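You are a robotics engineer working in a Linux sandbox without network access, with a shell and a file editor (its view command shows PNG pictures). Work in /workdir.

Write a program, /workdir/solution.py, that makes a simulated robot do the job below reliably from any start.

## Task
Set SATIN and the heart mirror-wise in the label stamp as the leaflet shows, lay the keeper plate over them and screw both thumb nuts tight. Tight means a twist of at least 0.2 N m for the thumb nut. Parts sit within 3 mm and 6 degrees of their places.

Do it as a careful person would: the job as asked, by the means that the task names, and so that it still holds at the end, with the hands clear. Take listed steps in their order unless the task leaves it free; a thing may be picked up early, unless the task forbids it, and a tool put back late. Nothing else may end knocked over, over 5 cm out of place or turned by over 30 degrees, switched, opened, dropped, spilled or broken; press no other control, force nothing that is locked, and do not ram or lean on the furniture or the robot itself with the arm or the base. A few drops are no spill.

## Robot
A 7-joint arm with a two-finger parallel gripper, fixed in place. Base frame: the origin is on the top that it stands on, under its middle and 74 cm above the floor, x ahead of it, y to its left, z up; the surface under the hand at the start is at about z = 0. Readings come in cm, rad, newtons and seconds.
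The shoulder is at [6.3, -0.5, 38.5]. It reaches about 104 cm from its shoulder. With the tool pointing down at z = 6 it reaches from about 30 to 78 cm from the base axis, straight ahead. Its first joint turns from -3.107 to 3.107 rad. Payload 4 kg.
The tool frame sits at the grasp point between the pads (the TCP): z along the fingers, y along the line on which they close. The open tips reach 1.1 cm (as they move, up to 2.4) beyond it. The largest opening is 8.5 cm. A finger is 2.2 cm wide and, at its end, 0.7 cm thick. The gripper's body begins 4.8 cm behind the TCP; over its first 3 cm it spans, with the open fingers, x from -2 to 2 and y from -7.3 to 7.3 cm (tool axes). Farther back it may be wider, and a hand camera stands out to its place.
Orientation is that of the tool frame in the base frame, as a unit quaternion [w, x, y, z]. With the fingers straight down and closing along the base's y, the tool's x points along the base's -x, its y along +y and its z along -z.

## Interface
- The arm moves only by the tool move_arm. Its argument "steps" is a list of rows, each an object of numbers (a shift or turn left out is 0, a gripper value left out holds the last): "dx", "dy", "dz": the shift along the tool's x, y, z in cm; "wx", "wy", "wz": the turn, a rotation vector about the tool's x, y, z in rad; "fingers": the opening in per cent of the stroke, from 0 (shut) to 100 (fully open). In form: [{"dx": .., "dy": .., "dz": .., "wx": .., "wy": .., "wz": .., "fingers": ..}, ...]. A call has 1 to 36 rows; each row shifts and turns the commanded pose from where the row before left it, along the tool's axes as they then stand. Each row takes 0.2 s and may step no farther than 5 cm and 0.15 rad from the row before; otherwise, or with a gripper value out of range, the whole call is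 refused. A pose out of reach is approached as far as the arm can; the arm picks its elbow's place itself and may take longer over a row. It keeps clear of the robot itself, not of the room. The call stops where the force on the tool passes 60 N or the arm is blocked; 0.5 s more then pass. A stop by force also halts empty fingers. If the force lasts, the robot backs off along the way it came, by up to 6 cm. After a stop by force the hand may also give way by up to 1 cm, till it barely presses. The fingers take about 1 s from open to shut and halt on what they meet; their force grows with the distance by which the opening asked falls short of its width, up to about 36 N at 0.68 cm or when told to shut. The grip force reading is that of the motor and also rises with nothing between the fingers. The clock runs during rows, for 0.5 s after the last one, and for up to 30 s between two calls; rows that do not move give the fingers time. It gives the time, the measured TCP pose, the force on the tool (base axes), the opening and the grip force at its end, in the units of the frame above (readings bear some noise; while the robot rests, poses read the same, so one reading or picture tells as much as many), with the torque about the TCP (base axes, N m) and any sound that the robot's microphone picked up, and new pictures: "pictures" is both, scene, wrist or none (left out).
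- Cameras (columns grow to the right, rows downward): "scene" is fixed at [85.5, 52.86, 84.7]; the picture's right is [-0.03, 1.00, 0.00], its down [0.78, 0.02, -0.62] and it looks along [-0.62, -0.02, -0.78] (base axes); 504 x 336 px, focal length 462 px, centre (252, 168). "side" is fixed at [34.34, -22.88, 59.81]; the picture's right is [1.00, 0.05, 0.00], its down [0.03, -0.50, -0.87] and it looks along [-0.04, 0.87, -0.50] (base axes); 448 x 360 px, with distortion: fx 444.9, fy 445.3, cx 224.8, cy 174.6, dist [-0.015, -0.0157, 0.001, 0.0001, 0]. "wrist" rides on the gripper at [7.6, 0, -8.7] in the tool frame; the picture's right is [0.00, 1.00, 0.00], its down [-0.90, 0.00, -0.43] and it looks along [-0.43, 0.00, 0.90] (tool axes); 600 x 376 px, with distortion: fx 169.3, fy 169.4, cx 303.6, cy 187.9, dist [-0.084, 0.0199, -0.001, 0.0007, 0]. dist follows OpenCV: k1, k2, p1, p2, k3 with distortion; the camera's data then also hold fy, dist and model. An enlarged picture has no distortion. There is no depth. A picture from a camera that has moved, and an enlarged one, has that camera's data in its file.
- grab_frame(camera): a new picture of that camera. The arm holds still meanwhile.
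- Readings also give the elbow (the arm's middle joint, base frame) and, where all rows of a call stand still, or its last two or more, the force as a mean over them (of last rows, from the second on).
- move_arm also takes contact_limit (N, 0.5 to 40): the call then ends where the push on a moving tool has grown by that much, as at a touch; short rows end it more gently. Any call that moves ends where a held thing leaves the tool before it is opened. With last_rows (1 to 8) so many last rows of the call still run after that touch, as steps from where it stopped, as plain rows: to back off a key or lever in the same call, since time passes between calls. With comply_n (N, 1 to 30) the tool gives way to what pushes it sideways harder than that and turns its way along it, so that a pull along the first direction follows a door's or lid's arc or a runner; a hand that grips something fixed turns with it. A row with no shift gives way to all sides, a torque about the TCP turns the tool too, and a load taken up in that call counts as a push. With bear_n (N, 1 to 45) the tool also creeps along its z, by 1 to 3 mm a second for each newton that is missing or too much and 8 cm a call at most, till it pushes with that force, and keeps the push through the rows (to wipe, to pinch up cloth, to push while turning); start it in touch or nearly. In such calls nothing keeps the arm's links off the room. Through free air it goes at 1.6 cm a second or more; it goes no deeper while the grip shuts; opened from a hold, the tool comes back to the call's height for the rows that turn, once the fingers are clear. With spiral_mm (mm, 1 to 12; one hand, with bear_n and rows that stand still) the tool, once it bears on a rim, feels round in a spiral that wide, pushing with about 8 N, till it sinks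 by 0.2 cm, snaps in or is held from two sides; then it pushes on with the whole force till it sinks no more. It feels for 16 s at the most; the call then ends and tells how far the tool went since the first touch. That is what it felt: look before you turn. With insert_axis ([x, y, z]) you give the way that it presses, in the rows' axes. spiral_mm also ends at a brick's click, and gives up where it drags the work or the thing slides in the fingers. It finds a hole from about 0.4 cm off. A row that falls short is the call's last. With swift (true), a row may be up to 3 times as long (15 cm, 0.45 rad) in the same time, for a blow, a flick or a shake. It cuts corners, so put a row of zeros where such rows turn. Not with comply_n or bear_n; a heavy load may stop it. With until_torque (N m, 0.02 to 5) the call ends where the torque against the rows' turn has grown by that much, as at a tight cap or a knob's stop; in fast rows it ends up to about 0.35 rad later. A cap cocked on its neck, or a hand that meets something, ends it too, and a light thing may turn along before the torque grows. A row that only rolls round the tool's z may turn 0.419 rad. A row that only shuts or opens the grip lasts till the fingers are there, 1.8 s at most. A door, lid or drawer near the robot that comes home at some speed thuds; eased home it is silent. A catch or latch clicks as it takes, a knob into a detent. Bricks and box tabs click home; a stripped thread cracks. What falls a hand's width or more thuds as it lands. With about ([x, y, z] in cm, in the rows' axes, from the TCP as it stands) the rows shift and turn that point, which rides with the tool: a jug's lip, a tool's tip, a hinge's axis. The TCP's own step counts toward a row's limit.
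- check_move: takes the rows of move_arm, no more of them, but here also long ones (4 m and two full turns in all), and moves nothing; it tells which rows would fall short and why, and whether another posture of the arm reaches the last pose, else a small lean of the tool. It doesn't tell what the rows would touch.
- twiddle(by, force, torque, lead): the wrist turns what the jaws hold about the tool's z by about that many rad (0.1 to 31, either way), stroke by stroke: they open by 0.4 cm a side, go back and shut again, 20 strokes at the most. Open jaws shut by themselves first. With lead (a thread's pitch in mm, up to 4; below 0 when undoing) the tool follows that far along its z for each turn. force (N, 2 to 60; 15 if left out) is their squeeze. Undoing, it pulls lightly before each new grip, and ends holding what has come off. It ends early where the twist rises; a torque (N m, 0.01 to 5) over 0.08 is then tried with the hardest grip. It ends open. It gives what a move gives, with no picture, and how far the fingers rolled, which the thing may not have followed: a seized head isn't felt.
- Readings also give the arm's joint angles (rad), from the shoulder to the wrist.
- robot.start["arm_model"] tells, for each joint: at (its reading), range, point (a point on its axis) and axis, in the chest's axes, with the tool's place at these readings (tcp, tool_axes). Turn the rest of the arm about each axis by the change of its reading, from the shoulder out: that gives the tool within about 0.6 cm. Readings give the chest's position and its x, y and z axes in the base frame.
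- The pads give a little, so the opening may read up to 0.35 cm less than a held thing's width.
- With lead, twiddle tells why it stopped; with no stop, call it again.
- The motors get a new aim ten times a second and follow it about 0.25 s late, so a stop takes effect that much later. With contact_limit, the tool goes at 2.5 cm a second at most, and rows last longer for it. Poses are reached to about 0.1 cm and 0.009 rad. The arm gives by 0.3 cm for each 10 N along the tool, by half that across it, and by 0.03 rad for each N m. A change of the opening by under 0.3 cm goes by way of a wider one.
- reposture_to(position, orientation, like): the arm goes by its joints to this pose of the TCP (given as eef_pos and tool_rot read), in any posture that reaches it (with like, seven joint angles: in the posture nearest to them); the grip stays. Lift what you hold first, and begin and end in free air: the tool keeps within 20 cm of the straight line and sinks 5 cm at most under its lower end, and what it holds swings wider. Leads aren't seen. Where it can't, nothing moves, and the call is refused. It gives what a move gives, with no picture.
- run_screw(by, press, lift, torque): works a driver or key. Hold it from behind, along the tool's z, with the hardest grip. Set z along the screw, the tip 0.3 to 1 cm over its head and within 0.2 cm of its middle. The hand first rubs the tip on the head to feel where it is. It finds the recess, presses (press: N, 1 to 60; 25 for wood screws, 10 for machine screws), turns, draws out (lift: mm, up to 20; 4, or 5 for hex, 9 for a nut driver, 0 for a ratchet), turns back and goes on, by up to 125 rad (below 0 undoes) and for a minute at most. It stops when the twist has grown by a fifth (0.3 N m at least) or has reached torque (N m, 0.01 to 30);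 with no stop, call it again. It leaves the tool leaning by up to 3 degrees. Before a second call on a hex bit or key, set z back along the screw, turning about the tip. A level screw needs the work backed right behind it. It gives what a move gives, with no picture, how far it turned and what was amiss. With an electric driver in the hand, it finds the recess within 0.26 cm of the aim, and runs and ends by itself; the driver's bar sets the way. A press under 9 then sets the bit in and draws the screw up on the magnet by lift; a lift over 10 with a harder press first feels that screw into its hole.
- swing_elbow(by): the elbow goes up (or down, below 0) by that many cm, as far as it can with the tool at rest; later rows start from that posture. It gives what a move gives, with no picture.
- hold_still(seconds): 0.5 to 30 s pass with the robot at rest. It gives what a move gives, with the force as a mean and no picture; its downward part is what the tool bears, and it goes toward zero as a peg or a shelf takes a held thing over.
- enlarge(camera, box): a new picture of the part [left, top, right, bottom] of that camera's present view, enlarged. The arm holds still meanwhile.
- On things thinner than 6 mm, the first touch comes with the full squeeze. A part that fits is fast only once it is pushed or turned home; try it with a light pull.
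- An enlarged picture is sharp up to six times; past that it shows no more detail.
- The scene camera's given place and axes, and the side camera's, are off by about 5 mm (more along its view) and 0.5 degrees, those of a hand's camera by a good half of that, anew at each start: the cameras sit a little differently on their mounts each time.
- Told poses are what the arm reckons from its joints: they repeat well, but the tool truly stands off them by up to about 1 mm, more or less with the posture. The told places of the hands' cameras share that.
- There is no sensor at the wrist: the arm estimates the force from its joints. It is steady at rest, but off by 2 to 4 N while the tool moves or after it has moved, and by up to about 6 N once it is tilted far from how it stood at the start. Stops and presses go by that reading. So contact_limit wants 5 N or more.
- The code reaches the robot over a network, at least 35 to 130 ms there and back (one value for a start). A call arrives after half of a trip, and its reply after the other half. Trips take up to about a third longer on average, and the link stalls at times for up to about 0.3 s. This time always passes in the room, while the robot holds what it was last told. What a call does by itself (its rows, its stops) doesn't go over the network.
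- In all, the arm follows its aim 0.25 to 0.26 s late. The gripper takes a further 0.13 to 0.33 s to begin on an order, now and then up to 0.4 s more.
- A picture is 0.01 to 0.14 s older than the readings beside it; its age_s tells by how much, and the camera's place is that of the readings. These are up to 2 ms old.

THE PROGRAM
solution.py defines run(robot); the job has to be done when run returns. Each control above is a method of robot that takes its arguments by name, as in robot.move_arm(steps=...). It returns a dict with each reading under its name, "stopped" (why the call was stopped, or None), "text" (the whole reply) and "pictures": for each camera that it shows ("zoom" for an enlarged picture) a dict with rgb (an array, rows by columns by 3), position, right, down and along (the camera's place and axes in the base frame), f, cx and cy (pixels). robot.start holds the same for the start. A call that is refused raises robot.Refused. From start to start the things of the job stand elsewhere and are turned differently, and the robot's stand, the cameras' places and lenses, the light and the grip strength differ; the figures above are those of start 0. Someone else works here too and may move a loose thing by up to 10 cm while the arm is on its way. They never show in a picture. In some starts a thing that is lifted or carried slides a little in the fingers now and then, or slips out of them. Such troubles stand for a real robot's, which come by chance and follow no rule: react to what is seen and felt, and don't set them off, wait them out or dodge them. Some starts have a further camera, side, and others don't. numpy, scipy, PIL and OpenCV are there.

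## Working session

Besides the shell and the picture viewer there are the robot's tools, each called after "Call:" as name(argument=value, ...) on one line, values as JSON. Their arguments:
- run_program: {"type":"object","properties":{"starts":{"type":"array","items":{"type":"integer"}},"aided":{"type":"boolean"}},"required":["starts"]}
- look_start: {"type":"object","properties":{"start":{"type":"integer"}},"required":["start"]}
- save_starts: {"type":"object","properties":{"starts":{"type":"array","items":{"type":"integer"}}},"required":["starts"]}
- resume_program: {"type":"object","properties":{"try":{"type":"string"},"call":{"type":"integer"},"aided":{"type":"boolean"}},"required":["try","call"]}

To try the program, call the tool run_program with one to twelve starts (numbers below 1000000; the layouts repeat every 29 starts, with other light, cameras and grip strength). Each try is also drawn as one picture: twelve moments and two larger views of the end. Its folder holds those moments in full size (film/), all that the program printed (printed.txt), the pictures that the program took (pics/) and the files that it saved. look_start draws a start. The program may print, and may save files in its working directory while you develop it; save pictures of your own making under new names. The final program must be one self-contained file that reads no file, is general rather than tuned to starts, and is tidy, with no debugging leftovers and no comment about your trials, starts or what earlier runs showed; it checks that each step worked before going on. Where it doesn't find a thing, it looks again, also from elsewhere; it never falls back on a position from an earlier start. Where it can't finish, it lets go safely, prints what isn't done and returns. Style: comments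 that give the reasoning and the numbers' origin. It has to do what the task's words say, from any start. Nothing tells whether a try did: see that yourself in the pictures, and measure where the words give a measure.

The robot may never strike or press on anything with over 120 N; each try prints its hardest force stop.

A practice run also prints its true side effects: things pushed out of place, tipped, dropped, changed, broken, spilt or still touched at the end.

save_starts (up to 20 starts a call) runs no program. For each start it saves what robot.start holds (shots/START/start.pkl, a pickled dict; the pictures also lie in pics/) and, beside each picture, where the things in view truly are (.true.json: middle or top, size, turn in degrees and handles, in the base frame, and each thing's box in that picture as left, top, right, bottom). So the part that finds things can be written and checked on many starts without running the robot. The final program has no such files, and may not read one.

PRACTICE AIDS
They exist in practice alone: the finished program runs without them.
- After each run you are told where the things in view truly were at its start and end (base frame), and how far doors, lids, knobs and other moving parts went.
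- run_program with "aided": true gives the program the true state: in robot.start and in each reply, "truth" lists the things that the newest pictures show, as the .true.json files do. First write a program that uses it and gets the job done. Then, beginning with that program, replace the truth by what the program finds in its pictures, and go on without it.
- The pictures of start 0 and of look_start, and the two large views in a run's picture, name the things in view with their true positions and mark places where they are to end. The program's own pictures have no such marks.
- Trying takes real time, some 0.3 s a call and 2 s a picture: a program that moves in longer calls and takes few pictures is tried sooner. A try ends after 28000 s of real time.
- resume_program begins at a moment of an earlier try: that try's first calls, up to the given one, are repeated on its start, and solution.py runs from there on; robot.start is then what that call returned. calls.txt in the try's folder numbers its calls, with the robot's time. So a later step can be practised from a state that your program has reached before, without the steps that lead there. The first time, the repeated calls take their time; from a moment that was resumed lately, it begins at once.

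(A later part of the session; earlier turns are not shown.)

Call:
run_program(starts=[1036,1037,1038,1039,1040,1041,1042,1043,1044,1045,1046,1047])

```text
start 1036: the program ran to its end; ended at 1750 s after 767 calls; force stops 0; side effects: none; picture: runs/047_start1036/film.png
truly, at the start (base frame, cm): type holder middle [51.6, 17.5, 3.9], turned -176.0 degrees; letter s block middle [22.0, 46.4, 2.7], turned 45.0 degrees; letter a block middle [13.5, 45.3, 2.7], turned -104.0 degrees; letter t block middle [32.9, 20.0, 2.7], turned 171.0 degrees; letter i block middle [41.9, 38.7, 2.7], turned 70.0 degrees; letter n block middle [45.0, 26.4, 2.7], turned 31.0 degrees; heart block middle [34.8, 42.1, 2.7], turned 58.0 degrees; keeper plate middle [62.8, 36.9, 2.7], turned 1.0 degrees; thumb nut middle [69.2, 29.2, 2.0], turned 141.0 degrees; thumb nut middle [36.5, 19.5, 2.0], turned -83.0 degrees; stamp leaflet middle [42.4, 61.9, 14.5], turned 1.0 degrees; stamp kit board middle [42.7, 43.6, 1.2], turned 1.0 degrees; ribbon reel middle [-1.4, 40.0, 1.5], turned 0.0 degrees; red scrunchie middle [-1.4, 31.0, 1.4], its own corners [[-3.0, 28.7, 1.4], [0.6, 29.0, 1.3], [0.3, 33.4, 1.3], [-3.0, 33.3, 1.4]], 71% lying open
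truly, at the end (base frame, cm): type holder middle [51.6, 19.6, 3.9], turned -177.0 degrees; letter s block middle [47.5, 19.4, 4.3], turned 3.0 degrees; letter a block middle [49.1, 19.5, 4.3], turned -177.0 degrees; letter t block middle [50.7, 19.6, 4.3], turned -177.0 degrees; letter i block middle [52.3, 19.6, 4.3], turned 3.0 degrees; letter n block middle [53.9, 19.7, 4.3], turned 3.0 degrees; heart block middle [55.5, 19.8, 4.3], turned -178.0 degrees; keeper plate middle [51.6, 19.6, 5.0], turned 2.0 degrees; thumb nut middle [58.3, 20.0, 6.1], turned 113.0 degrees; thumb nut middle [44.9, 19.3, 6.1], turned 17.0 degrees; stamp kit board middle [42.7, 43.6, 1.2], turned 1.0 degrees; teal scrunchie middle [85.8, 18.5, 1.4], its own corners [[83.3, 17.3, 1.5], [87.5, 16.1, 1.3], [87.8, 20.5, 1.3], [83.2, 19.8, 1.4]], 71% lying open; small dish middle [90.0, 18.5, 0.5], turned 0.0 degrees; stamp leaflet middle [42.4, 61.9, 14.5], turned 1.0 degrees
Trying again: the N block slipped out of the fingers.
Trying again: the block slipped out of the fingers.
Trying again: the heart block slipped out of the fingers.
Trying again: the thumb nut slipped out of the fingers.
Trying again: the thumb nut doesn't show where it was.
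Trying again: the thumb nut slipped out of the fingers.
Done: SATIN and the heart are set, the keeper plate is on and both thumb nuts are tight.

start 1037: the program ran to its end; ended at 1259 s after 511 calls; force stops 0; side effects: none; picture: runs/047_start1037/film.png
truly, at the start (base frame, cm): type holder middle [60.6, 23.3, 3.9], turned 74.0 degrees; letter s block middle [58.1, 38.9, 2.7], turned 51.0 degrees; letter a block middle [44.6, 20.2, 2.7], turned 179.0 degrees; letter t block middle [45.8, 31.2, 2.7], turned 115.0 degrees; letter i block middle [46.2, 38.4, 2.7], turned -73.0 degrees; letter n block middle [35.1, 25.9, 2.7], turned -160.0 degrees; heart block middle [51.5, 27.7, 2.7], turned -12.0 degrees; keeper plate middle [76.5, 29.3, 2.7], turned -2.0 degrees; thumb nut middle [75.3, 15.0, 2.0], turned -126.0 degrees; thumb nut middle [87.6, 19.9, 2.0], turned -153.0 degrees; ribbon reel middle [13.6, 35.0, 1.5], turned 0.0 degrees; red scrunchie middle [13.6, 26.0, 1.4], its own corners [[12.0, 23.7, 1.4], [15.6, 24.0, 1.3], [15.3, 28.4, 1.3], [12.0, 28.3, 1.4]], 71% lying open; hair pin tin middle [5.4, 35.0, 1.4], turned 0.0 degrees; order tray middle [9.5, 30.5, 0.6], turned 0.0 degrees; pink hair claw middle [5.4, 26.0, 1.9], turned 0.0 degrees; stamp leaflet middle [57.4, 55.3, 14.5], turned -2.0 degrees
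truly, at the end (base frame, cm): type holder middle [60.6, 23.4, 3.9], turned 73.0 degrees; letter s block middle [61.8, 27.2, 4.3], turned 73.0 degrees; letter a block middle [61.3, 25.7, 4.3], turned 73.0 degrees; letter t block middle [60.9, 24.2, 4.3], turned 73.0 degrees; letter i block middle [60.4, 22.6, 4.3], turned -107.0 degrees; letter n block middle [59.9, 21.1, 4.3], turned -107.0 degrees; heart block middle [59.5, 19.5, 4.3], turned 73.0 degrees; keeper plate middle [60.6, 23.5, 5.0], turned 73.0 degrees; thumb nut middle [58.7, 16.9, 6.1], turned -111.0 degrees; thumb nut middle [62.6, 29.8, 6.1], turned 128.0 degrees; stamp kit board middle [56.8, 37.0, 1.2], turned -2.0 degrees; stamp leaflet middle [57.4, 55.3, 14.5], turned -2.0 degrees; teal scrunchie middle [100.8, 13.5, 1.4], its own corners [[98.3, 12.3, 1.5], [102.5, 11.1, 1.3], [102.8, 15.5, 1.3], [98.2, 14.8, 1.4]], 71% lying open
Done: SATIN and the heart are set, the keeper plate is on and both thumb nuts are tight.

start 1038: the program ran to its end; ended at 1513 s after 655 calls; force stops 0; side effects: none; picture: runs/047_start1038/film.png
truly, at the start (base frame, cm): type holder middle [36.9, 55.8, 3.9], turned -83.0 degrees; letter s block middle [-4.4, 44.6, 2.7], turned 72.0 degrees; letter a block middle [49.4, 58.6, 2.7], turned -33.0 degrees; letter t block middle [8.3, 42.6, 2.7], turned -63.0 degrees; letter i block middle [26.4, 65.7, 2.7], turned -23.0 degrees; letter n block middle [24.2, 59.7, 2.7], turned 114.0 degrees; heart block middle [2.5, 31.5, 1.6], turned -44.0 degrees; keeper plate middle [39.3, 76.7, 2.7], turned 45.0 degrees; thumb nut middle [28.9, 40.5, 2.0], turned -165.0 degrees; thumb nut middle [19.5, 66.7, 2.0], turned 76.0 degrees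; stamp leaflet middle [7.2, 80.5, 14.5], turned 45.0 degrees; stamp kit board middle [20.2, 67.5, 1.2], turned 45.0 degrees; ribbon reel middle [-8.1, 34.4, 1.5], turned 45.0 degrees; red scrunchie middle [-1.7, 27.9, 1.4], its own corners [[-1.3, 25.2, 1.4], [1.1, 27.9, 1.3], [-2.2, 30.9, 1.3], [-4.5, 28.4, 1.4]], 70% lying open; order tray middle [-7.8, 28.3, 0.6], turned 45.0 degrees; hair pin tin middle [-13.9, 28.6, 1.4], turned 45.0 degrees
truly, at the end (base frame, cm): type holder middle [36.8, 55.8, 3.9], turned -84.0 degrees; letter s block middle [37.2, 51.7, 4.3], turned 96.0 degrees; letter a block middle [37.1, 53.3, 4.3], turned -84.0 degrees; letter t block middle [36.9, 54.9, 4.3], turned -84.0 degrees; letter i block middle [36.7, 56.5, 4.3], turned -84.0 degrees; letter n block middle [36.5, 58.1, 4.3], turned 96.0 degrees; heart block middle [36.4, 59.8, 4.3], turned -84.0 degrees; keeper plate middle [36.7, 55.8, 5.0], turned 96.0 degrees; thumb nut middle [37.5, 49.1, 6.1], turned 146.0 degrees; thumb nut middle [36.1, 62.4, 6.1], turned 21.0 degrees; stamp kit board middle [20.2, 67.5, 1.2], turned 45.0 degrees; stamp leaflet middle [7.2, 80.5, 14.5], turned 45.0 degrees; teal scrunchie middle [68.8, 80.8, 1.4], its own corners [[67.9, 78.1, 1.5], [71.7, 80.3, 1.3], [68.8, 83.6, 1.3], [66.1, 79.9, 1.4]], 71% lying open
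Trying again: the fingers missed the N block.
Trying again: the N block slipped out of the fingers.
Trying again: the N block slipped out of the fingers.
Done: SATIN and the heart are set, the keeper plate is on and both thumb nuts are tight.

start 1039: the program ran to its end; ended at 1724 s after 744 calls; force stops 0; side effects: none; picture: runs/047_start1039/film.png
truly, at the start (base frame, cm): type holder middle [57.6, -1.6, 3.9], turned -99.0 degrees; letter s block middle [57.5, 27.0, 2.7], turned -28.0 degrees; letter a block middle [76.6, 25.5, 2.7], turned -105.0 degrees; letter t block middle [43.2, 17.3, 2.7], turned -154.0 degrees; letter i block middle [58.7, 32.6, 2.7], turned 77.0 degrees; letter n block middle [49.6, 20.2, 2.7], turned -94.0 degrees; heart block middle [47.4, 15.8, 2.7], turned -91.0 degrees; keeper plate middle [36.9, -12.8, 2.7], turned -136.0 degrees; thumb nut middle [25.6, -15.6, 2.0], turned -104.0 degrees; thumb nut middle [45.7, -14.9, 2.0], turned -55.0 degrees; stamp leaflet middle [68.9, -17.3, 14.5], turned -136.0 degrees; stamp kit board middle [56.2, -4.0, 1.2], turned -136.0 degrees
truly, at the end (base frame, cm): type holder middle [57.7, -1.6, 3.9], turned -100.0 degrees; letter s block middle [57.0, -5.6, 4.3], turned 80.0 degrees; letter a block middle [57.2, -4.0, 4.3], turned -100.0 degrees; letter t block middle [57.5, -2.5, 4.3], turned -100.0 degrees; letter i block middle [57.8, -0.9, 4.3], turned 80.0 degrees; letter n block middle [58.0, 0.7, 4.3], turned -100.0 degrees; heart block middle [58.3, 2.3, 4.3], turned -100.0 degrees; keeper plate middle [57.6, -1.6, 5.0], turned -100.0 degrees; thumb nut middle [56.5, -8.2, 6.1], turned -94.0 degrees; thumb nut middle [58.8, 5.0, 6.0],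 turned -166.0 degrees; stamp kit board middle [56.2, -4.0, 1.2], turned -136.0 degrees; stamp leaflet middle [68.9, -17.3, 14.5], turned -136.0 degrees; ribbon reel middle [85.8, 29.3, 1.5], turned -135.0 degrees; red scrunchie middle [79.5, 35.7, 1.4], its own corners [[79.0, 38.4, 1.4], [76.7, 35.7, 1.3], [79.9, 32.7, 1.3], [82.3, 35.2, 1.4]], 71% lying open
Trying again: the A block slipped out of the fingers.
Trying again: the A block slipped out of the fingers.
Trying again: the I block slipped out of the fingers.
Done: SATIN and the heart are set, the keeper plate is on and both thumb nuts are tight.

start 1040: the program ran to its end; ended at 1600 s after 635 calls; force stops 0; side effects: none; picture: runs/047_start1040/film.png
truly, at the start (base frame, cm): type holder middle [56.3, 10.0, 3.8], turned -65.0 degrees; letter s block middle [19.2, 33.1, 1.6], turned 73.0 degrees; letter a block middle [57.7, 39.0, 2.7], turned -95.0 degrees; letter t block middle [27.5, 38.5, 2.7], turned -82.0 degrees; letter i block middle [33.1, 27.0, 2.7], turned 106.0 degrees; letter n block middle [38.4, 26.5, 2.7], turned -100.0 degrees; heart block middle [19.5, 25.8, 1.2], turned 9.0 degrees; keeper plate middle [78.0, 30.2, 2.7], turned 0.0 degrees; thumb nut middle [51.6, 27.1, 2.0], turned 108.0 degrees; thumb nut middle [65.2, 41.8, 2.0], turned -10.0 degrees
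truly, at the end (base frame, cm): type holder middle [62.2, 19.1, 3.9], turned -65.0 degrees; letter s block middle [63.9, 15.4, 4.3], turned -65.0 degrees; letter a block middle [63.3, 16.8, 4.3], turned -65.0 degrees; letter t block middle [62.6, 18.3, 4.3], turned -65.0 degrees; letter i block middle [61.9, 19.7, 4.3], turned -65.0 degrees; letter n block middle [61.3, 21.2, 4.3], turned 115.0 degrees; heart block middle [60.6, 22.7, 4.3], turned -65.0 degrees; keeper plate middle [62.2, 19.1, 5.0], turned -66.0 degrees; thumb nut middle [65.0, 13.0, 6.1], turned 102.0 degrees; thumb nut middle [59.4, 25.1, 6.1], turned -54.0 degrees; stamp kit board middle [58.0, 37.3, 1.2], turned 0.0 degrees; stamp leaflet middle [58.1, 55.7, 14.5], turned 0.0 degrees; teal scrunchie middle [100.8, 13.5, 1.4], its own corners [[98.3, 12.3, 1.5], [102.5, 11.1, 1.3], [102.8, 15.5, 1.3], [98.2, 14.8, 1.4]], 71% lying open
Trying again: the heart block slipped out of the fingers.
Trying again: the block slipped out of the fingers.
Done: SATIN and the heart are set, the keeper plate is on and both thumb nuts are tight.

start 1041: the program ran to its end; ended at 1583 s after 679 calls; force stops 0; side effects: none; picture: runs/047_start1041/film.png
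truly, at the start (base frame, cm): type holder middle [40.5, 44.3, 3.9], turned 179.0 degrees; letter s block middle [28.2, 41.4, 2.7], turned 133.0 degrees; letter a block middle [66.4, 29.9, 2.7], turned -109.0 degrees; letter t block middle [41.2, 19.9, 2.7], turned -41.0 degrees; letter i block middle [16.4, 38.7, 2.7], turned -144.0 degrees; letter n block middle [41.2, 28.0, 2.7], turned 112.0 degrees; heart block middle [30.1, 34.0, 2.7], turned 128.0 degrees; keeper plate middle [71.3, 35.4, 2.7], turned -1.0 degrees; thumb nut middle [52.6, 16.3, 2.0], turned 105.0 degrees; thumb nut middle [61.8, 18.8, 2.0], turned 95.0 degrees
truly, at the end (base frame, cm): type holder middle [40.6, 44.4, 3.9], turned 178.0 degrees; letter s block middle [36.5, 44.6, 4.3], turned -2.0 degrees; letter a block middle [38.1, 44.5, 4.3], turned 178.0 degrees; letter t block middle [39.7, 44.5, 4.3], turned 178.0 degrees; letter i block middle [41.3, 44.4, 4.3], turned 178.0 degrees; letter n block middle [42.9, 44.3, 4.3], turned -2.0 degrees; heart block middle [44.5, 44.3, 4.3], turned 178.0 degrees; keeper plate middle [40.6, 44.5, 5.0], turned -2.0 degrees; thumb nut middle [47.3, 44.1, 6.1], turned 33.0 degrees; thumb nut middle [33.9, 44.7, 6.1], turned 116.0 degrees; stamp kit board middle [51.4, 42.8, 1.2], turned -1.0 degrees; stamp leaflet middle [51.8, 61.2, 14.5], turned -1.0 degrees; ribbon reel middle [8.6, 40.0, 1.5], turned 0.0 degrees; red scrunchie middle [8.6, 31.0, 1.4], its own corners [[7.0, 28.7, 1.4], [10.6, 29.0, 1.3], [10.3, 33.4, 1.3], [7.0, 33.3, 1.4]], 71% lying open; order tray middle [4.5, 35.5, 0.6], turned 0.0 degrees; hair pin tin middle [0.4, 40.0, 1.4], turned 0.0 degrees
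Trying again: the fingers missed the thumb nut.
Done: SATIN and the heart are set, the keeper plate is on and both thumb nuts are tight.

start 1042: the program ran to its end; ended at 1538 s after 670 calls; force stops 0; side effects: none; picture: runs/047_start1042/film.png
truly, at the start (base frame, cm): type holder middle [61.9, -10.2, 3.9], turned 17.0 degrees; letter s block middle [57.6, -0.4, 2.7], turned 115.0 degrees; letter a block middle [73.3, -13.7, 2.7], turned 85.0 degrees; letter t block middle [41.9, 10.1, 2.7], turned 46.0 degrees; letter i block middle [53.8, 6.7, 2.7], turned 97.0 degrees; letter n block middle [43.0, -7.1, 2.7], turned -19.0 degrees; heart block middle [33.4, -8.7, 2.7], turned -35.0 degrees; keeper plate middle [76.7, -25.1, 2.7], turned -45.0 degrees; thumb nut middle [74.5, -39.9, 2.0], turned 160.0 degrees; thumb nut middle [65.7, -37.9, 2.0], turned 125.0 degrees; left window handle middle [66.7, 43.4, 60.7], turned to 0.0 degrees (shut 0.0, open 90.0); ribbon reel middle [34.4, 22.2, 1.5], turned -45.0 degrees; hair pin tin middle [28.6, 28.0, 1.4], turned -45.0 degrees; order tray middle [28.3, 21.9, 0.6], turned -45.0 degrees; red scrunchie middle [28.0, 15.8, 1.4], its own corners [[25.2, 15.4, 1.4], [28.0, 13.0, 1.3], [30.9, 16.3, 1.3], [28.5, 18.6, 1.4]], 71% lying open; pink hair claw middle [22.2, 21.6, 1.9], turned -45.0 degrees
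truly, at the end (base frame, cm): type holder middle [61.9, -10.2, 3.9], turned 17.0 degrees; letter s block middle [65.8, -9.1, 4.3], turned -163.0 degrees; letter a block middle [64.3, -9.5, 4.3], turned 17.0 degrees; letter t block middle [62.7, -10.0, 4.3], turned 17.0 degrees; letter i block middle [61.2, -10.5, 4.3], turned 17.0 degrees; letter n block middle [59.7, -10.9, 4.3], turned 17.0 degrees; heart block middle [58.1, -11.4, 4.3], turned 17.0 degrees; keeper plate middle [61.9, -10.3, 5.0], turned 17.0 degrees; thumb nut middle [68.3, -8.3, 6.1], turned 177.0 degrees; thumb nut middle [55.5, -12.2, 6.1], turned 43.0 degrees; stamp kit board middle [67.5, -6.0, 1.2], turned -45.0 degrees; stamp leaflet middle [80.5, 7.0, 14.5], turned -45.0 degrees; ribbon reel middle [34.4, 22.2, 1.5], turned -45.0 degrees; red scrunchie middle [28.0, 15.8, 1.4], its own corners [[25.2, 15.4, 1.4], [28.0, 13.0, 1.3], [30.9, 16.3, 1.3], [28.5, 18.6, 1.4]], 71% lying open
truly, parts that move: left window handle turns from 0 (shut) to 90 (open) degrees: 0 at the start, 0 to 0 on the way, 0 at the end
Trying again: the fingers missed the T block.
Trying again: the heart block slipped out of the fingers.
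Trying again: the heart block slipped out of the fingers.
Done: SATIN and the heart are set, the keeper plate is on and both thumb nuts are tight.

start 1043: the program ran to its end; ended at 1223 s after 525 calls; force stops 0; side effects: none; picture: runs/047_start1043/film.png
truly, at the start (base frame, cm): type holder middle [60.0, 13.8, 3.9], turned 58.0 degrees; letter s block middle [60.2, 32.5, 2.7], turned 125.0 degrees; letter a block middle [34.9, 6.4, 2.7], turned 128.0 degrees; letter t block middle [79.1, 38.9, 2.7], turned 89.0 degrees; letter i block middle [79.2, 31.4, 2.7], turned 110.0 degrees; letter n block middle [44.2, 20.9, 2.7], turned 152.0 degrees; heart block middle [63.4, 4.8, 2.7], turned -160.0 degrees; keeper plate middle [45.6, -6.0, 2.7], turned -135.0 degrees; thumb nut middle [39.5, 13.4, 2.0], turned 107.0 degrees; thumb nut middle [47.3, 16.9, 2.0], turned -43.0 degrees; satin scarf middle [25.9, -35.3, 1.9], its own corners [[27.7, -27.7, 0.0], [15.7, -34.6, 0.0], [26.5, -52.6, 0.5], [39.2, -33.1, 0.0]], 33% lying open; stamp leaflet middle [77.7, -9.8, 14.5], turned -135.0 degrees
truly, at the end (base frame, cm): type holder middle [60.0, 13.8, 3.9], turned 58.0 degrees; letter s block middle [62.2, 17.2, 4.3], turned -122.0 degrees; letter a block middle [61.4, 15.9, 4.3], turned 58.0 degrees; letter t block middle [60.4, 14.5, 4.3], turned 58.0 degrees; letter i block middle [59.6, 13.2, 4.3], turned 58.0 degrees; letter n block middle [58.7, 11.8, 4.3], turned -123.0 degrees; heart block middle [57.9, 10.4, 4.3], turned 57.0 degrees; keeper plate middle [60.0, 13.8, 5.0], turned -123.0 degrees; thumb nut middle [56.4, 8.1, 6.1], turned 21.0 degrees; thumb nut middle [63.6, 19.5, 6.1], turned -39.0 degrees;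 stamp kit board middle [64.7, 3.2, 1.2], turned -135.0 degrees; stamp leaflet middle [77.7, -9.8, 14.5], turned -135.0 degrees; red scrunchie middle [86.5, 42.7, 1.4], its own corners [[86.1, 45.5, 1.4], [83.7, 42.7, 1.3], [87.0, 39.8, 1.3], [89.3, 42.2, 1.4]], 71% lying open; ribbon reel middle [92.9, 36.3, 1.5], turned -135.0 degrees
Done: SATIN and the heart are set, the keeper plate is on and both thumb nuts are tight.

start 1044: the program ran to its end; ended at 1441 s after 606 calls; force stops 0; side effects: none; picture: runs/047_start1044/film.png
truly, at the start (base frame, cm): type holder middle [29.6, 44.1, 3.9], turned -132.0 degrees; letter s block middle [14.9, 54.4, 2.7], turned 123.0 degrees; letter a block middle [42.7, 61.3, 2.7], turned -1.0 degrees; letter t block middle [29.9, 59.0, 2.7], turned 96.0 degrees; letter i block middle [14.3, 68.4, 2.7], turned 89.0 degrees; letter n block middle [-3.2, 43.0, 2.7], turned -155.0 degrees; heart block middle [25.2, 69.3, 2.7], turned 41.0 degrees; keeper plate middle [39.3, 76.7, 2.7], turned 45.0 degrees; thumb nut middle [36.8, 63.6, 2.0], turned 99.0 degrees; thumb nut middle [47.2, 55.4, 2.0], turned 60.0 degrees
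truly, at the end (base frame, cm): type holder middle [29.6, 44.1, 3.9], turned -133.0 degrees; letter s block middle [26.8, 41.2, 4.3], turned 47.0 degrees; letter a block middle [27.9, 42.4, 4.3], turned -133.0 degrees; letter t block middle [28.9, 43.5, 4.3], turned -133.0 degrees; letter i block middle [30.0, 44.7, 4.3], turned 47.0 degrees; letter n block middle [31.1, 45.9, 4.3], turned -133.0 degrees; heart block middle [32.2, 47.1, 4.3], turned -132.0 degrees; keeper plate middle [29.5, 44.2, 5.0], turned 48.0 degrees; thumb nut middle [25.0, 39.2, 6.1], turned 83.0 degrees; thumb nut middle [34.1, 49.1, 6.1], turned -46.0 degrees; stamp kit board middle [20.2, 67.5, 1.2], turned 45.0 degrees; red scrunchie middle [-1.7, 28.0, 1.4], its own corners [[-1.3, 25.2, 1.4], [1.1, 28.0, 1.3], [-2.2, 30.9, 1.3], [-4.5, 28.5, 1.4]], 71% lying open; ribbon reel middle [-8.1, 34.4, 1.5], turned 45.0 degrees; stamp leaflet middle [7.2, 80.5, 14.5], turned 45.0 degrees; order tray middle [-7.8, 28.3, 0.6], turned 45.0 degrees; pink hair claw middle [-7.5, 22.2, 1.9], turned 45.0 degrees
Trying again: the N block slipped out of the fingers.
Trying again: the heart block slipped out of the fingers.
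Done: SATIN and the heart are set, the keeper plate is on and both thumb nuts are tight.

start 1045: the program ran to its end; ended at 2466 s after 1026 calls; force stops 0; side effects: none; picture: runs/047_start1045/film.png
truly, at the start (base frame, cm): type holder middle [34.8, 7.4, 3.8], turned 136.0 degrees; letter s block middle [61.3, 33.7, 2.7], turned -162.0 degrees; letter a block middle [45.5, -1.5, 2.7], turned 133.0 degrees; letter t block middle [60.5, 10.1, 2.7], turned -94.0 degrees; letter i block middle [71.7, 32.3, 2.7], turned -26.0 degrees; letter n block middle [39.6, 16.1, 2.7], turned 41.0 degrees; heart block middle [64.3, 19.2, 2.7], turned 82.0 degrees; keeper plate middle [38.5, -13.1, 2.7], turned -135.0 degrees; thumb nut middle [46.8, -13.9, 2.0], turned 31.0 degrees; thumb nut middle [45.0, 9.8, 2.0], turned -46.0 degrees; stamp kit board middle [57.6, -3.9, 1.2], turned -135.0 degrees; red scrunchie middle [79.5, 35.7, 1.4], its own corners [[79.0, 38.4, 1.4], [76.7, 35.7, 1.3], [79.9, 32.7, 1.3], [82.3, 35.2, 1.4]], 71% lying open; ribbon reel middle [85.8, 29.3, 1.5], turned -135.0 degrees; stamp leaflet middle [70.6, -16.9, 14.5], turned -135.0 degrees; order tray middle [85.6, 35.4, 0.6], turned -135.0 degrees
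truly, at the end (base frame, cm): type holder middle [52.6, 10.8, 5.0], turned 105.0 degrees; letter s block middle [61.3, 33.7, 2.7], turned -162.0 degrees; letter a block middle [45.5, -1.5, 2.7], turned 133.0 degrees; letter t block middle [60.5, 10.1, 2.7], turned -94.0 degrees; letter i block middle [71.7, 32.3, 2.7], turned -26.0 degrees; letter n block middle [39.6, 16.1, 2.7], turned 41.0 degrees; heart block middle [64.3, 19.2, 2.7], turned 82.0 degrees; keeper plate middle [38.5, -13.1, 2.7], turned -135.0 degrees; thumb nut middle [46.8, -13.9, 2.0], turned 31.0 degrees; thumb nut middle [53.4, 7.7, 2.1], turned -70.0 degrees; teal scrunchie middle [9.0, -17.2, 1.4], its own corners [[9.9, -14.5, 1.5], [6.1, -16.7, 1.3], [9.0, -20.0, 1.3], [11.8, -16.3, 1.4]], 71% lying open; small dish middle [6.0, -20.2, 0.5], turned -135.0 degrees; brown hair claw middle [3.0, -23.1, 1.9], turned -127.0 degrees; satin scarf middle [18.9, -42.4, 1.9], its own corners [[20.6, -34.8, 0.0], [8.6, -41.6, 0.0], [19.4, -59.7, 0.5], [32.2, -40.1, 0.0]], 33% lying open
Trying again: the type holder slipped out of the fingers.
Trying again: the type holder doesn't show where it was.
Trying again: the type holder doesn't show where it was.
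Trying again: could not find 1 type holder.
Trying again: could not find 1 type holder, 1 thumb nut.
Stopped: could not find 1 type holder, 1 thumb nut. Not done: set the S block, set the A block, set the T block, set the I block, set the N block, set the heart block, lay the keeper plate, put a thumb nut on, put a thumb nut on, spin a thumb nut down, spin a thumb nut down, screw a thumb nut tight, screw a thumb nut tight.

start 1046: the program ran to its end; ended at 1314 s after 564 calls; force stops 0; side effects: none; picture: runs/047_start1046/film.png
truly, at the start (base frame, cm): type holder middle [53.6, 20.1, 3.9], turned 160.0 degrees; letter s block middle [65.9, 10.6, 2.7], turned 87.0 degrees; letter a block middle [74.5, 20.4, 2.7], turned 154.0 degrees; letter t block middle [57.3, -0.1, 2.7], turned 100.0 degrees; letter i block middle [70.0, 29.0, 2.7], turned -164.0 degrees; letter n block middle [43.3, 0.4, 2.7], turned 27.0 degrees; heart block middle [73.9, 39.1, 2.7], turned -67.0 degrees; keeper plate middle [45.6, -6.0, 2.7], turned -135.0 degrees; thumb nut middle [32.5, -6.6, 2.0], turned 23.0 degrees; thumb nut middle [40.8, 9.8, 2.0], turned 167.0 degrees; stamp kit board middle [64.7, 3.2, 1.2], turned -135.0 degrees
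truly, at the end (base frame, cm): type holder middle [53.6, 20.1, 3.9], turned 159.0 degrees; letter s block middle [49.8, 21.5, 4.3], turned -21.0 degrees; letter a block middle [51.3, 20.9, 4.3], turned 159.0 degrees; letter t block middle [52.7, 20.3, 4.3], turned 159.0 degrees; letter i block middle [54.2, 19.8, 4.3], turned 159.0 degrees; letter n block middle [55.7, 19.2, 4.3], turned -21.0 degrees; heart block middle [57.3, 18.6, 4.3], turned 159.0 degrees; keeper plate middle [53.5, 20.1, 5.0], turned 158.0 degrees; thumb nut middle [47.3, 22.4, 6.1], turned -1.0 degrees; thumb nut middle [59.8, 17.7, 6.1], turned 127.0 degrees; stamp kit board middle [64.7, 3.2, 1.2], turned -135.0 degrees; stamp leaflet middle [77.7, -9.8, 14.5], turned -135.0 degrees; red scrunchie middle [86.5, 42.7, 1.4], its own corners [[86.1, 45.5, 1.4], [83.7, 42.7, 1.3], [87.0, 39.8, 1.3], [89.3, 42.3, 1.4]], 71% lying open
Done: SATIN and the heart are set, the keeper plate is on and both thumb nuts are tight.

start 1047: the program ran to its end; ended at 1160 s after 470 calls; force stops 0; side effects: none; picture: runs/047_start1047/film.png
truly, at the start (base frame, cm): type holder middle [54.1, 14.4, 3.7], turned 97.0 degrees; letter s block middle [39.2, 44.4, 2.7], turned -25.0 degrees; letter a block middle [66.4, 22.1, 2.7], turned -156.0 degrees; letter t block middle [57.7, 38.2, 2.7], turned 90.0 degrees; letter i block middle [41.3, 32.4, 2.7], turned 22.0 degrees; letter n block middle [57.1, 44.4, 2.7], turned 90.0 degrees; heart block middle [52.3, 31.2, 2.7], turned 137.0 degrees; keeper plate middle [72.4, 34.9, 2.7], turned -1.0 degrees; thumb nut middle [73.9, 14.3, 2.0], turned 159.0 degrees; thumb nut middle [70.6, 20.4, 2.0], turned -38.0 degrees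; stamp kit board middle [52.5, 42.2, 1.2], turned -1.0 degrees; stamp leaflet middle [52.7, 60.6, 14.5], turned -1.0 degrees
truly, at the end (base frame, cm): type holder middle [56.1, 23.4, 3.9], turned 62.0 degrees; letter s block middle [58.0, 27.0, 4.3], turned 62.0 degrees; letter a block middle [57.3, 25.5, 4.3], turned 62.0 degrees; letter t block middle [56.5, 24.2, 4.3], turned 62.0 degrees; letter i block middle [55.8, 22.7, 4.3], turned 62.0 degrees; letter n block middle [55.0, 21.3, 4.3], turned 62.0 degrees; heart block middle [54.3, 19.9, 4.3], turned 62.0 degrees; keeper plate middle [56.1, 23.4, 5.0], turned 61.0 degrees; thumb nut middle [59.3, 29.3, 6.1], turned 125.0 degrees; thumb nut middle [53.0, 17.5, 6.1], turned -35.0 degrees; stamp kit board middle [52.5, 42.2, 1.2], turned -1.0 degrees; stamp leaflet middle [52.7, 60.6, 14.5], turned -1.0 degrees; teal scrunchie middle [95.8, 18.5, 1.4], its own corners [[93.3, 17.3, 1.5], [97.5, 16.1, 1.3], [97.8, 20.5, 1.3], [93.2, 19.8, 1.4]], 71% lying open
Done: SATIN and the heart are set, the keeper plate is on and both thumb nuts are tight.
```

View /workdir/runs/047_start1045/film.png

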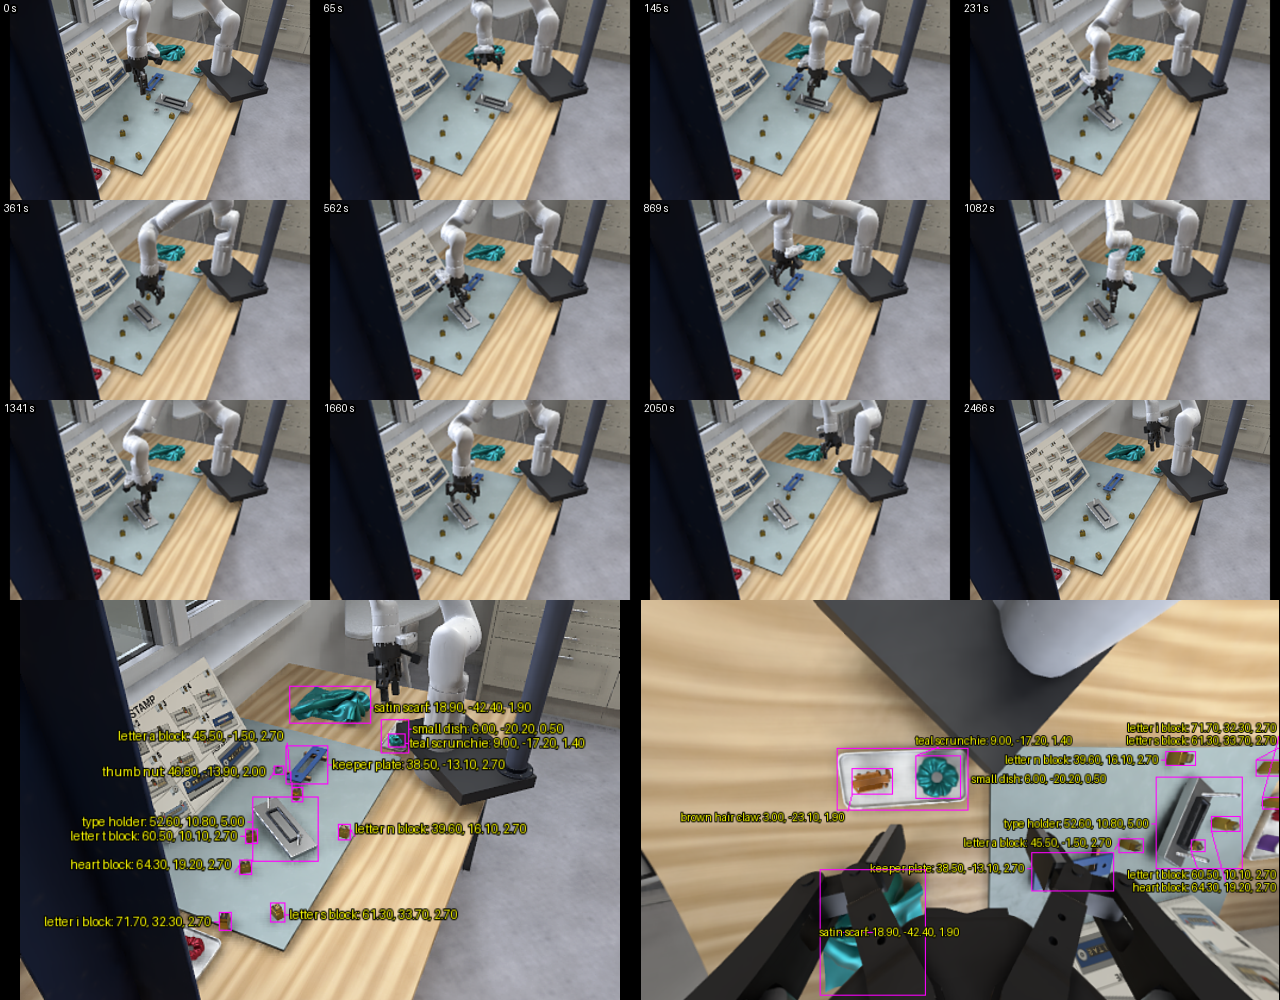

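```bash
cd /workdir && cat src/h_search.py; ls runs/047_start1045/pics | head -70 | tr '\n' ' '; ls runs/047_start1045/pics | wc -l
```

```text
# ---------------------------------------------------------------- searching for the parts

WANTED = {HOLDER: 1, KEEPER: 1, BLOCK: len(WORD), NUT: 2}
BORNE_OUT = 0.55     # true fits have a support of 0.7 and more, false ones under 0.45
STILL_THERE = 0.45   # a part that is where it is expected needs less
MOST_MISSES = 8      # after so many close looks in vain, new pictures promise more than further guesses


class Search:
    """Finds the board and the parts, and finds a part again when it isn't where it was."""

    def __init__(self, bench):
        self.bench, self.arm = bench, bench.arm
        self.calibrated = False
        self.failures = 0   # surveys that left something missing

    @property
    def anything_fell(self):
        return any(not part.sure for part in self.bench.parts)

    def above(self):
        """The side to look from: straight above or, after a failed survey, where the glare differs."""
        return Z + 0.3 * bool(self.failures) * rot(Z * 2.1 * self.failures) @ X

    def find_board(self):
        bench, arm = self.bench, self.arm
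        views = [View(picture, told_camera(picture), moved_boxes(arm.tool, hand_screens(arm.width)))
                 for name, picture in arm.robot.start["pictures"].items() if name != "side"]
        board, mark = find_board(views)
        for bearing in (0.0, 0.8, -0.8, 1.6):
            if mark > 0.35:
                break
            bench.go(arm.cartesian(bearing, 40, 45, 0, -0.5, 0))
            views.append(bench.picture())
            board, mark = find_board(views)
        if mark < 0.3:
            raise Stuck("the kit's board is nowhere to be seen")
        bench.board = board

    def tiles(self, places):
        """Pictures from above of the areas round these points of the board."""
        views = [self.bench.look(apply(self.bench.board, (x, y, 0)), 17, 34, self.above()) for x, y in places]
        return [view for view in views if view is not None]

    def missing(self, kind):
        return WANTED[kind] - sum(part.sure for part in self.bench.of(kind))

    def survey(self):
        """Looks over the board, then round it, until all parts are known."""
        bench = self.bench
        rounds = ([(-27, -3), (-27, -21), (0, -21), (0, -3), (27, -3), (27, -21)],
                  [(40, -12), (14, -12), (14, -32), (-14, -32), (-14, -12), (-40, -12), (-36, 14), (36, 14)],
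                  [(-45, -30), (-25, -45), (0, -45), (25, -45), (45, -30), (50, 5), (-50, 5)])
        for places in rounds:
            views = self.tiles(places)
            if not bench.parts:
                bench.board = fit_board(bench.board, views)
            self.collect(views)
            if not any(self.missing(kind) for kind in WANTED):
                return
        lacking = ", ".join(f"{self.missing(kind)} {kind.name}" for kind in WANTED if self.missing(kind))
        self.failures += 1
        # What is missing may be hidden by a part that is no longer where it was last seen.
        bench.doubt(bench.board[:3, 3], np.inf)
        raise (Mishap if self.failures < 3 else Stuck)(f"could not find {lacking}")

    def guesses(self, kind, views):
        """Poses at which these pictures may show a part of that kind, the likeliest first."""
        bench, board = self.bench, self.bench.board
        if kind is HOLDER:
            found = spot_plates(bench.holder.shape if bench.of(HOLDER) else HOLDER.shape, [HOLDER.rest], views, board)
        elif kind is KEEPER:
            found = spot_plates(KEEPER.shape, [REST_HEIGHT + KEEPER_THICK, KEEPER_THICK], views, board)
        elif kind is BLOCK:
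            # From straight above only a block's two shoulders are brass, which gives a mark of 0.08.
            found = spot_patches(views, board, [self.stray(BLOCK, view) for view in views], 0.03)
        else:
            levels = [0.0] + [part.pose[2, 3] - BOARD_TOP for part in bench.of(KEEPER) if part.seat is not None]
            found = spot_nuts(views, board, levels)[:WANTED[NUT] + 2]
            # One that lies on its side shows no bore, but its steel gives a mark of 0.3 and more.
            found += spot_patches(views, board, [self.stray(NUT, view) for view in views], 0.12)
        return [T for _, T in found]

    def stray(self, kind, view):
        """The pixels of a view that may show a block or a nut that isn't accounted for."""
        if kind is NUT:
            return stray_steel(view, self.bench.known())
        return stray_brass(view, [solid for part in self.bench.of(BLOCK) if part.sure and part is not self.bench.held
                                  for solid in part.solids])

    def collect(self, views):
        """Takes a close look at whatever in these pictures may be a missing part."""
        bench = self.bench
        for view in views:
            view.screens += leaflet_boxes(bench.board)  # it shows pictures of the parts
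        for kind in WANTED:
            looked, misses = [], 0
            for guess in self.guesses(kind, views) if views and self.missing(kind) else ():
                if not self.missing(kind) or misses == MOST_MISSES:
                    break
                middle = apply(guess, kind.middle)
                # A small part may have fallen onto the holder; nothing else lies on top of others.
                others = [part for part in bench.parts if part.sure and not (
                    part.kind in (HOLDER, KEEPER) and kind in (BLOCK, NUT) and self.anything_fell)]
                if (distance_to([solid for part in others for solid in part.solids], middle[None])[0] > 0.6
                        and all(np.linalg.norm(middle - other) > 1.5 for other in looked)):
                    looked.append(middle)
                    misses += self.note(self.examine(kind, guess)) is None

    def note(self, found):
        """Enters a part in the bench's list, as a new one or as one that had gone astray."""
        bench = self.bench
        if found is None:
            return None
        same = [part for part in bench.of(found.kind) if part.seat is None]
        # The same letter or the same place settles it; else it is the nearest of the lost ones.
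        match = [part for part in same if found.glyph and part.glyph == found.glyph]
        match = match or [part for part in same if part.sure and np.linalg.norm(part.middle - found.middle) < 1.2]
        match = match or [part for part in same if not part.sure and not (found.glyph and part.glyph)]
        if match:
            part = min(match, key=lambda part: gap(part.pose, found.pose))
            part.pose, part.glyph, part.sure = found.pose, found.glyph, True
        elif len(bench.of(found.kind)) < WANTED[found.kind]:
            part = found
            bench.parts.append(part)
        else:
            return None
        if part.kind is HOLDER:
            bench.place_holder(part.pose)
        if part.kind is KEEPER and not bench.rests and part.pose[2, 3] > BOARD_TOP + REST_HEIGHT:
            bench.rests = [(part.pose @ shift(x, 0, -KEEPER_THICK - REST_HEIGHT / 2), vec(0.55, 3.8, REST_HEIGHT / 2))
                           for x in (-5.2, 5.2)]
        return part

    def examine(self, kind, guess):
        """The part of that kind that a close look finds near the guessed pose, or None."""
        if kind is HOLDER:
            T = self.examine_holder(guess)
        elif kind is KEEPER:
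            T = self.examine_keeper(guess)
        else:
            return self.examine_small(kind, apply(guess, kind.middle))
        return None if T is None else Part(kind, T)

    def possible(self, kind, T):
        """Whether a part can lie like this: on something, and not inside anything."""
        middle, lowest = apply(T, kind.middle), apply(T, kind.hull)[:, 2].min()
        floors = self.bench.floors(middle)
        inside = distance_to(self.bench.known(), middle[None])[0] < (0.1 if kind is KEEPER else 0.4)
        return min(floors) - 0.5 < lowest < max(floors) + 1.6 and not inside

    def side_views(self, point, radius, distance):
        sides = [Z + 0.7 * rot(Z * (a + self.failures)) @ self.arm.outward(point) for a in (-2.0, 2.0)]
        views = [self.bench.look(point, radius, distance, side) for side in sides]
        return [view for view in views if view is not None]

    def examine_keeper(self, guess):
        point = apply(guess, KEEPER.middle)
        view = self.bench.look(point, 10.5, 23, self.above())
        if view is None:
            return None
        level, mark = fit_level(KEEPER.shape, flat(*guess[:3, 3], yaw_of(guess)), view, 1.5)
        if mark < 0.3:
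            return None
        # From above, a plate that leans on one rest looks much like a level one.
        T, point = level, apply(level, KEEPER.middle)
        views = [view] + self.side_views(point, 11, 25)
        if len(views) > 1:
            T, mark = fit_tumbled(KEEPER, level, views, point, functools.partial(self.possible, KEEPER))
        if mark < BORNE_OUT:
            return None
        return level if gap(T, level) < 0.3 and T[2, 2] > np.cos(0.03) else T

    def examine_small(self, kind, point):
        """A block or nut that stands flat shows its pose from above; else it takes more views."""
        bench = self.bench
        for _ in range(2):
            view = bench.look(point, 4, 19, self.above())
            if view is None:
                return None
            if kind is NUT:
                T, mark = fit_flat_nut(view, point, bench.floors(point))
                if mark > BORNE_OUT and self.possible(NUT, T):
                    return Part(NUT, T)
            pixel = patch_middle(view, self.stray(kind, view), point)
            if pixel is None:
                return None
            point, before = view.on_plane(pixel, point[2])[0], point
            if np.linalg.norm(point - before) < 1.5:  # else the picture may cut it off
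                break
        if kind is BLOCK:
            T, glyph, mark = fit_upright_block(view, pixel, bench.floors(point))
            if mark > BORNE_OUT and self.possible(BLOCK, T):
                return Part(BLOCK, T, glyph)
        views, pixels = [view], [pixel]
        for side in self.side_views(point, 5.5, 20):
            pixel = patch_middle(side, self.stray(kind, side), point, 3)
            if pixel is not None:
                views, pixels = views + [side], pixels + [pixel]
        if len(views) < 2:
            return None
        for view in views:
            view.screens += grown(bench.known(), -0.15)
        T, mark = fit_tumbled(kind, None, views, crossing(views, pixels), functools.partial(self.possible, kind))
        if mark < (BORNE_OUT if kind is BLOCK else STILL_THERE):  # steel on a grey board has fainter edges
            return None
        if not on_board(bench.board, point, 3):
            tops = clutter_near(point, views, bench.board, moved_boxes(T, kind.solids))
            bench.clutter += [box((x, y, z / 2), (0.2, 0.2, z / 2)) for x, y, z in tops[::3]]
        if kind is NUT:
            # Its spin is free; with y level, the fingers can close along it.
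            return Part(NUT, T @ turn(Z * np.arctan2(T[2, 1], T[2, 0])))
        glyph, read, match = read_glyph(T, views[0]) if T[2, 2] > 0.98 else (None, T, 0)
        return Part(BLOCK, read, glyph) if match > 0.7 else Part(BLOCK, T)

    def examine_holder(self, guess):
        """Views of both long sides tell which is the front. The first time, they and a view
        along the holder also tell where the camera truly sits on the hand."""
        bench, arm = self.bench, self.arm
        toward = guess[:3, 0] * np.sign(-guess[:3, 0] @ arm.outward(guess[:3, 3]))
        shape, views, seen = bench.holder.shape if bench.of(HOLDER) else HOLDER.shape, [], []
        for side in (guess[:3, 1], -guess[:3, 1], toward)[:2 if self.calibrated else 3]:
            view = bench.look(guess[:3, 3], 9, 22, Z + 0.5 * side)
            if view is None:
                continue
            rises = (0,) if self.calibrated else (-0.6, -0.2, 0.2, 0.6, 1.0)
            T, mark = fit_level(shape, guess, view, 2.0, spread=TIPPED, rises=rises)
            if mark > STILL_THERE:
                views.append(view)
                seen.append(fit(shape, T, [view], LOOSE, (0.1, 0.06, 0.05)))
            elif not views:
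                return None
        if len(views) < 2:
            return None
        tilted = not on_board(bench.board, apply(seen[0], HOLDER.hull)).all()
        mount, T = calibrate(arm.mount, shape, views, seen, tilted)
        if not self.calibrated:
            arm.mount, self.calibrated = mount, True
        for view in views:
            view.camera = view.tool @ mount
        contrasts = [[print_contrast(option, view) for view in views] for option in (T, T @ HALF_TURN)]
        # Plain steel gives under 1 and the print over 3; a side that wasn't seen counts as between.
        front, back = (max([c for c in side if c is not None], default=1.7) for side in contrasts)
        return T if front >= back else T @ HALF_TURN

    def locate(self, part):
        """Makes sure of where a loose part is: there, else nearby, else anywhere."""
        bench = self.bench
        part.sure = False
        self.note(self.examine(part.kind, part.pose))
        if not part.sure:
            x, y, _ = apply(inv(bench.board), part.middle)
            self.collect(self.tiles([(x, min(y, 3))]))
        if not part.sure:
            self.survey()


000_scene.json 000_scene.png 000_side.json 000_side.png 000_wrist.json 000_wrist.png 002_zoom.json 002_zoom.png 005_zoom.json 005_zoom.png 007_zoom.json 007_zoom.png 010_zoom.json 010_zoom.png 012_zoom.json 012_zoom.png 014_zoom.json 014_zoom.png 017_zoom.json 017_zoom.png 020_zoom.json 020_zoom.png 023_zoom.json 023_zoom.png 026_zoom.json 026_zoom.png 029_zoom.json 029_zoom.png 032_zoom.json 032_zoom.png 035_zoom.json 035_zoom.png 037_zoom.json 037_zoom.png 040_zoom.json 040_zoom.png 043_zoom.json 043_zoom.png 047_zoom.json 047_zoom.png 049_zoom.json 049_zoom.png 052_zoom.json 052_zoom.png 054_zoom.json 054_zoom.png 056_zoom.json 056_zoom.png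 059_zoom.json 059_zoom.png 062_zoom.json 062_zoom.png 064_zoom.json 064_zoom.png 067_zoom.json 067_zoom.png 077_zoom.json 077_zoom.png 080_zoom.json 080_zoom.png 082_zoom.json 082_zoom.png 085_zoom.json 085_zoom.png 087_zoom.json 087_zoom.png 089_zoom.json 089_zoom.png 1002_zoom.json 1002_zoom.png 870
```

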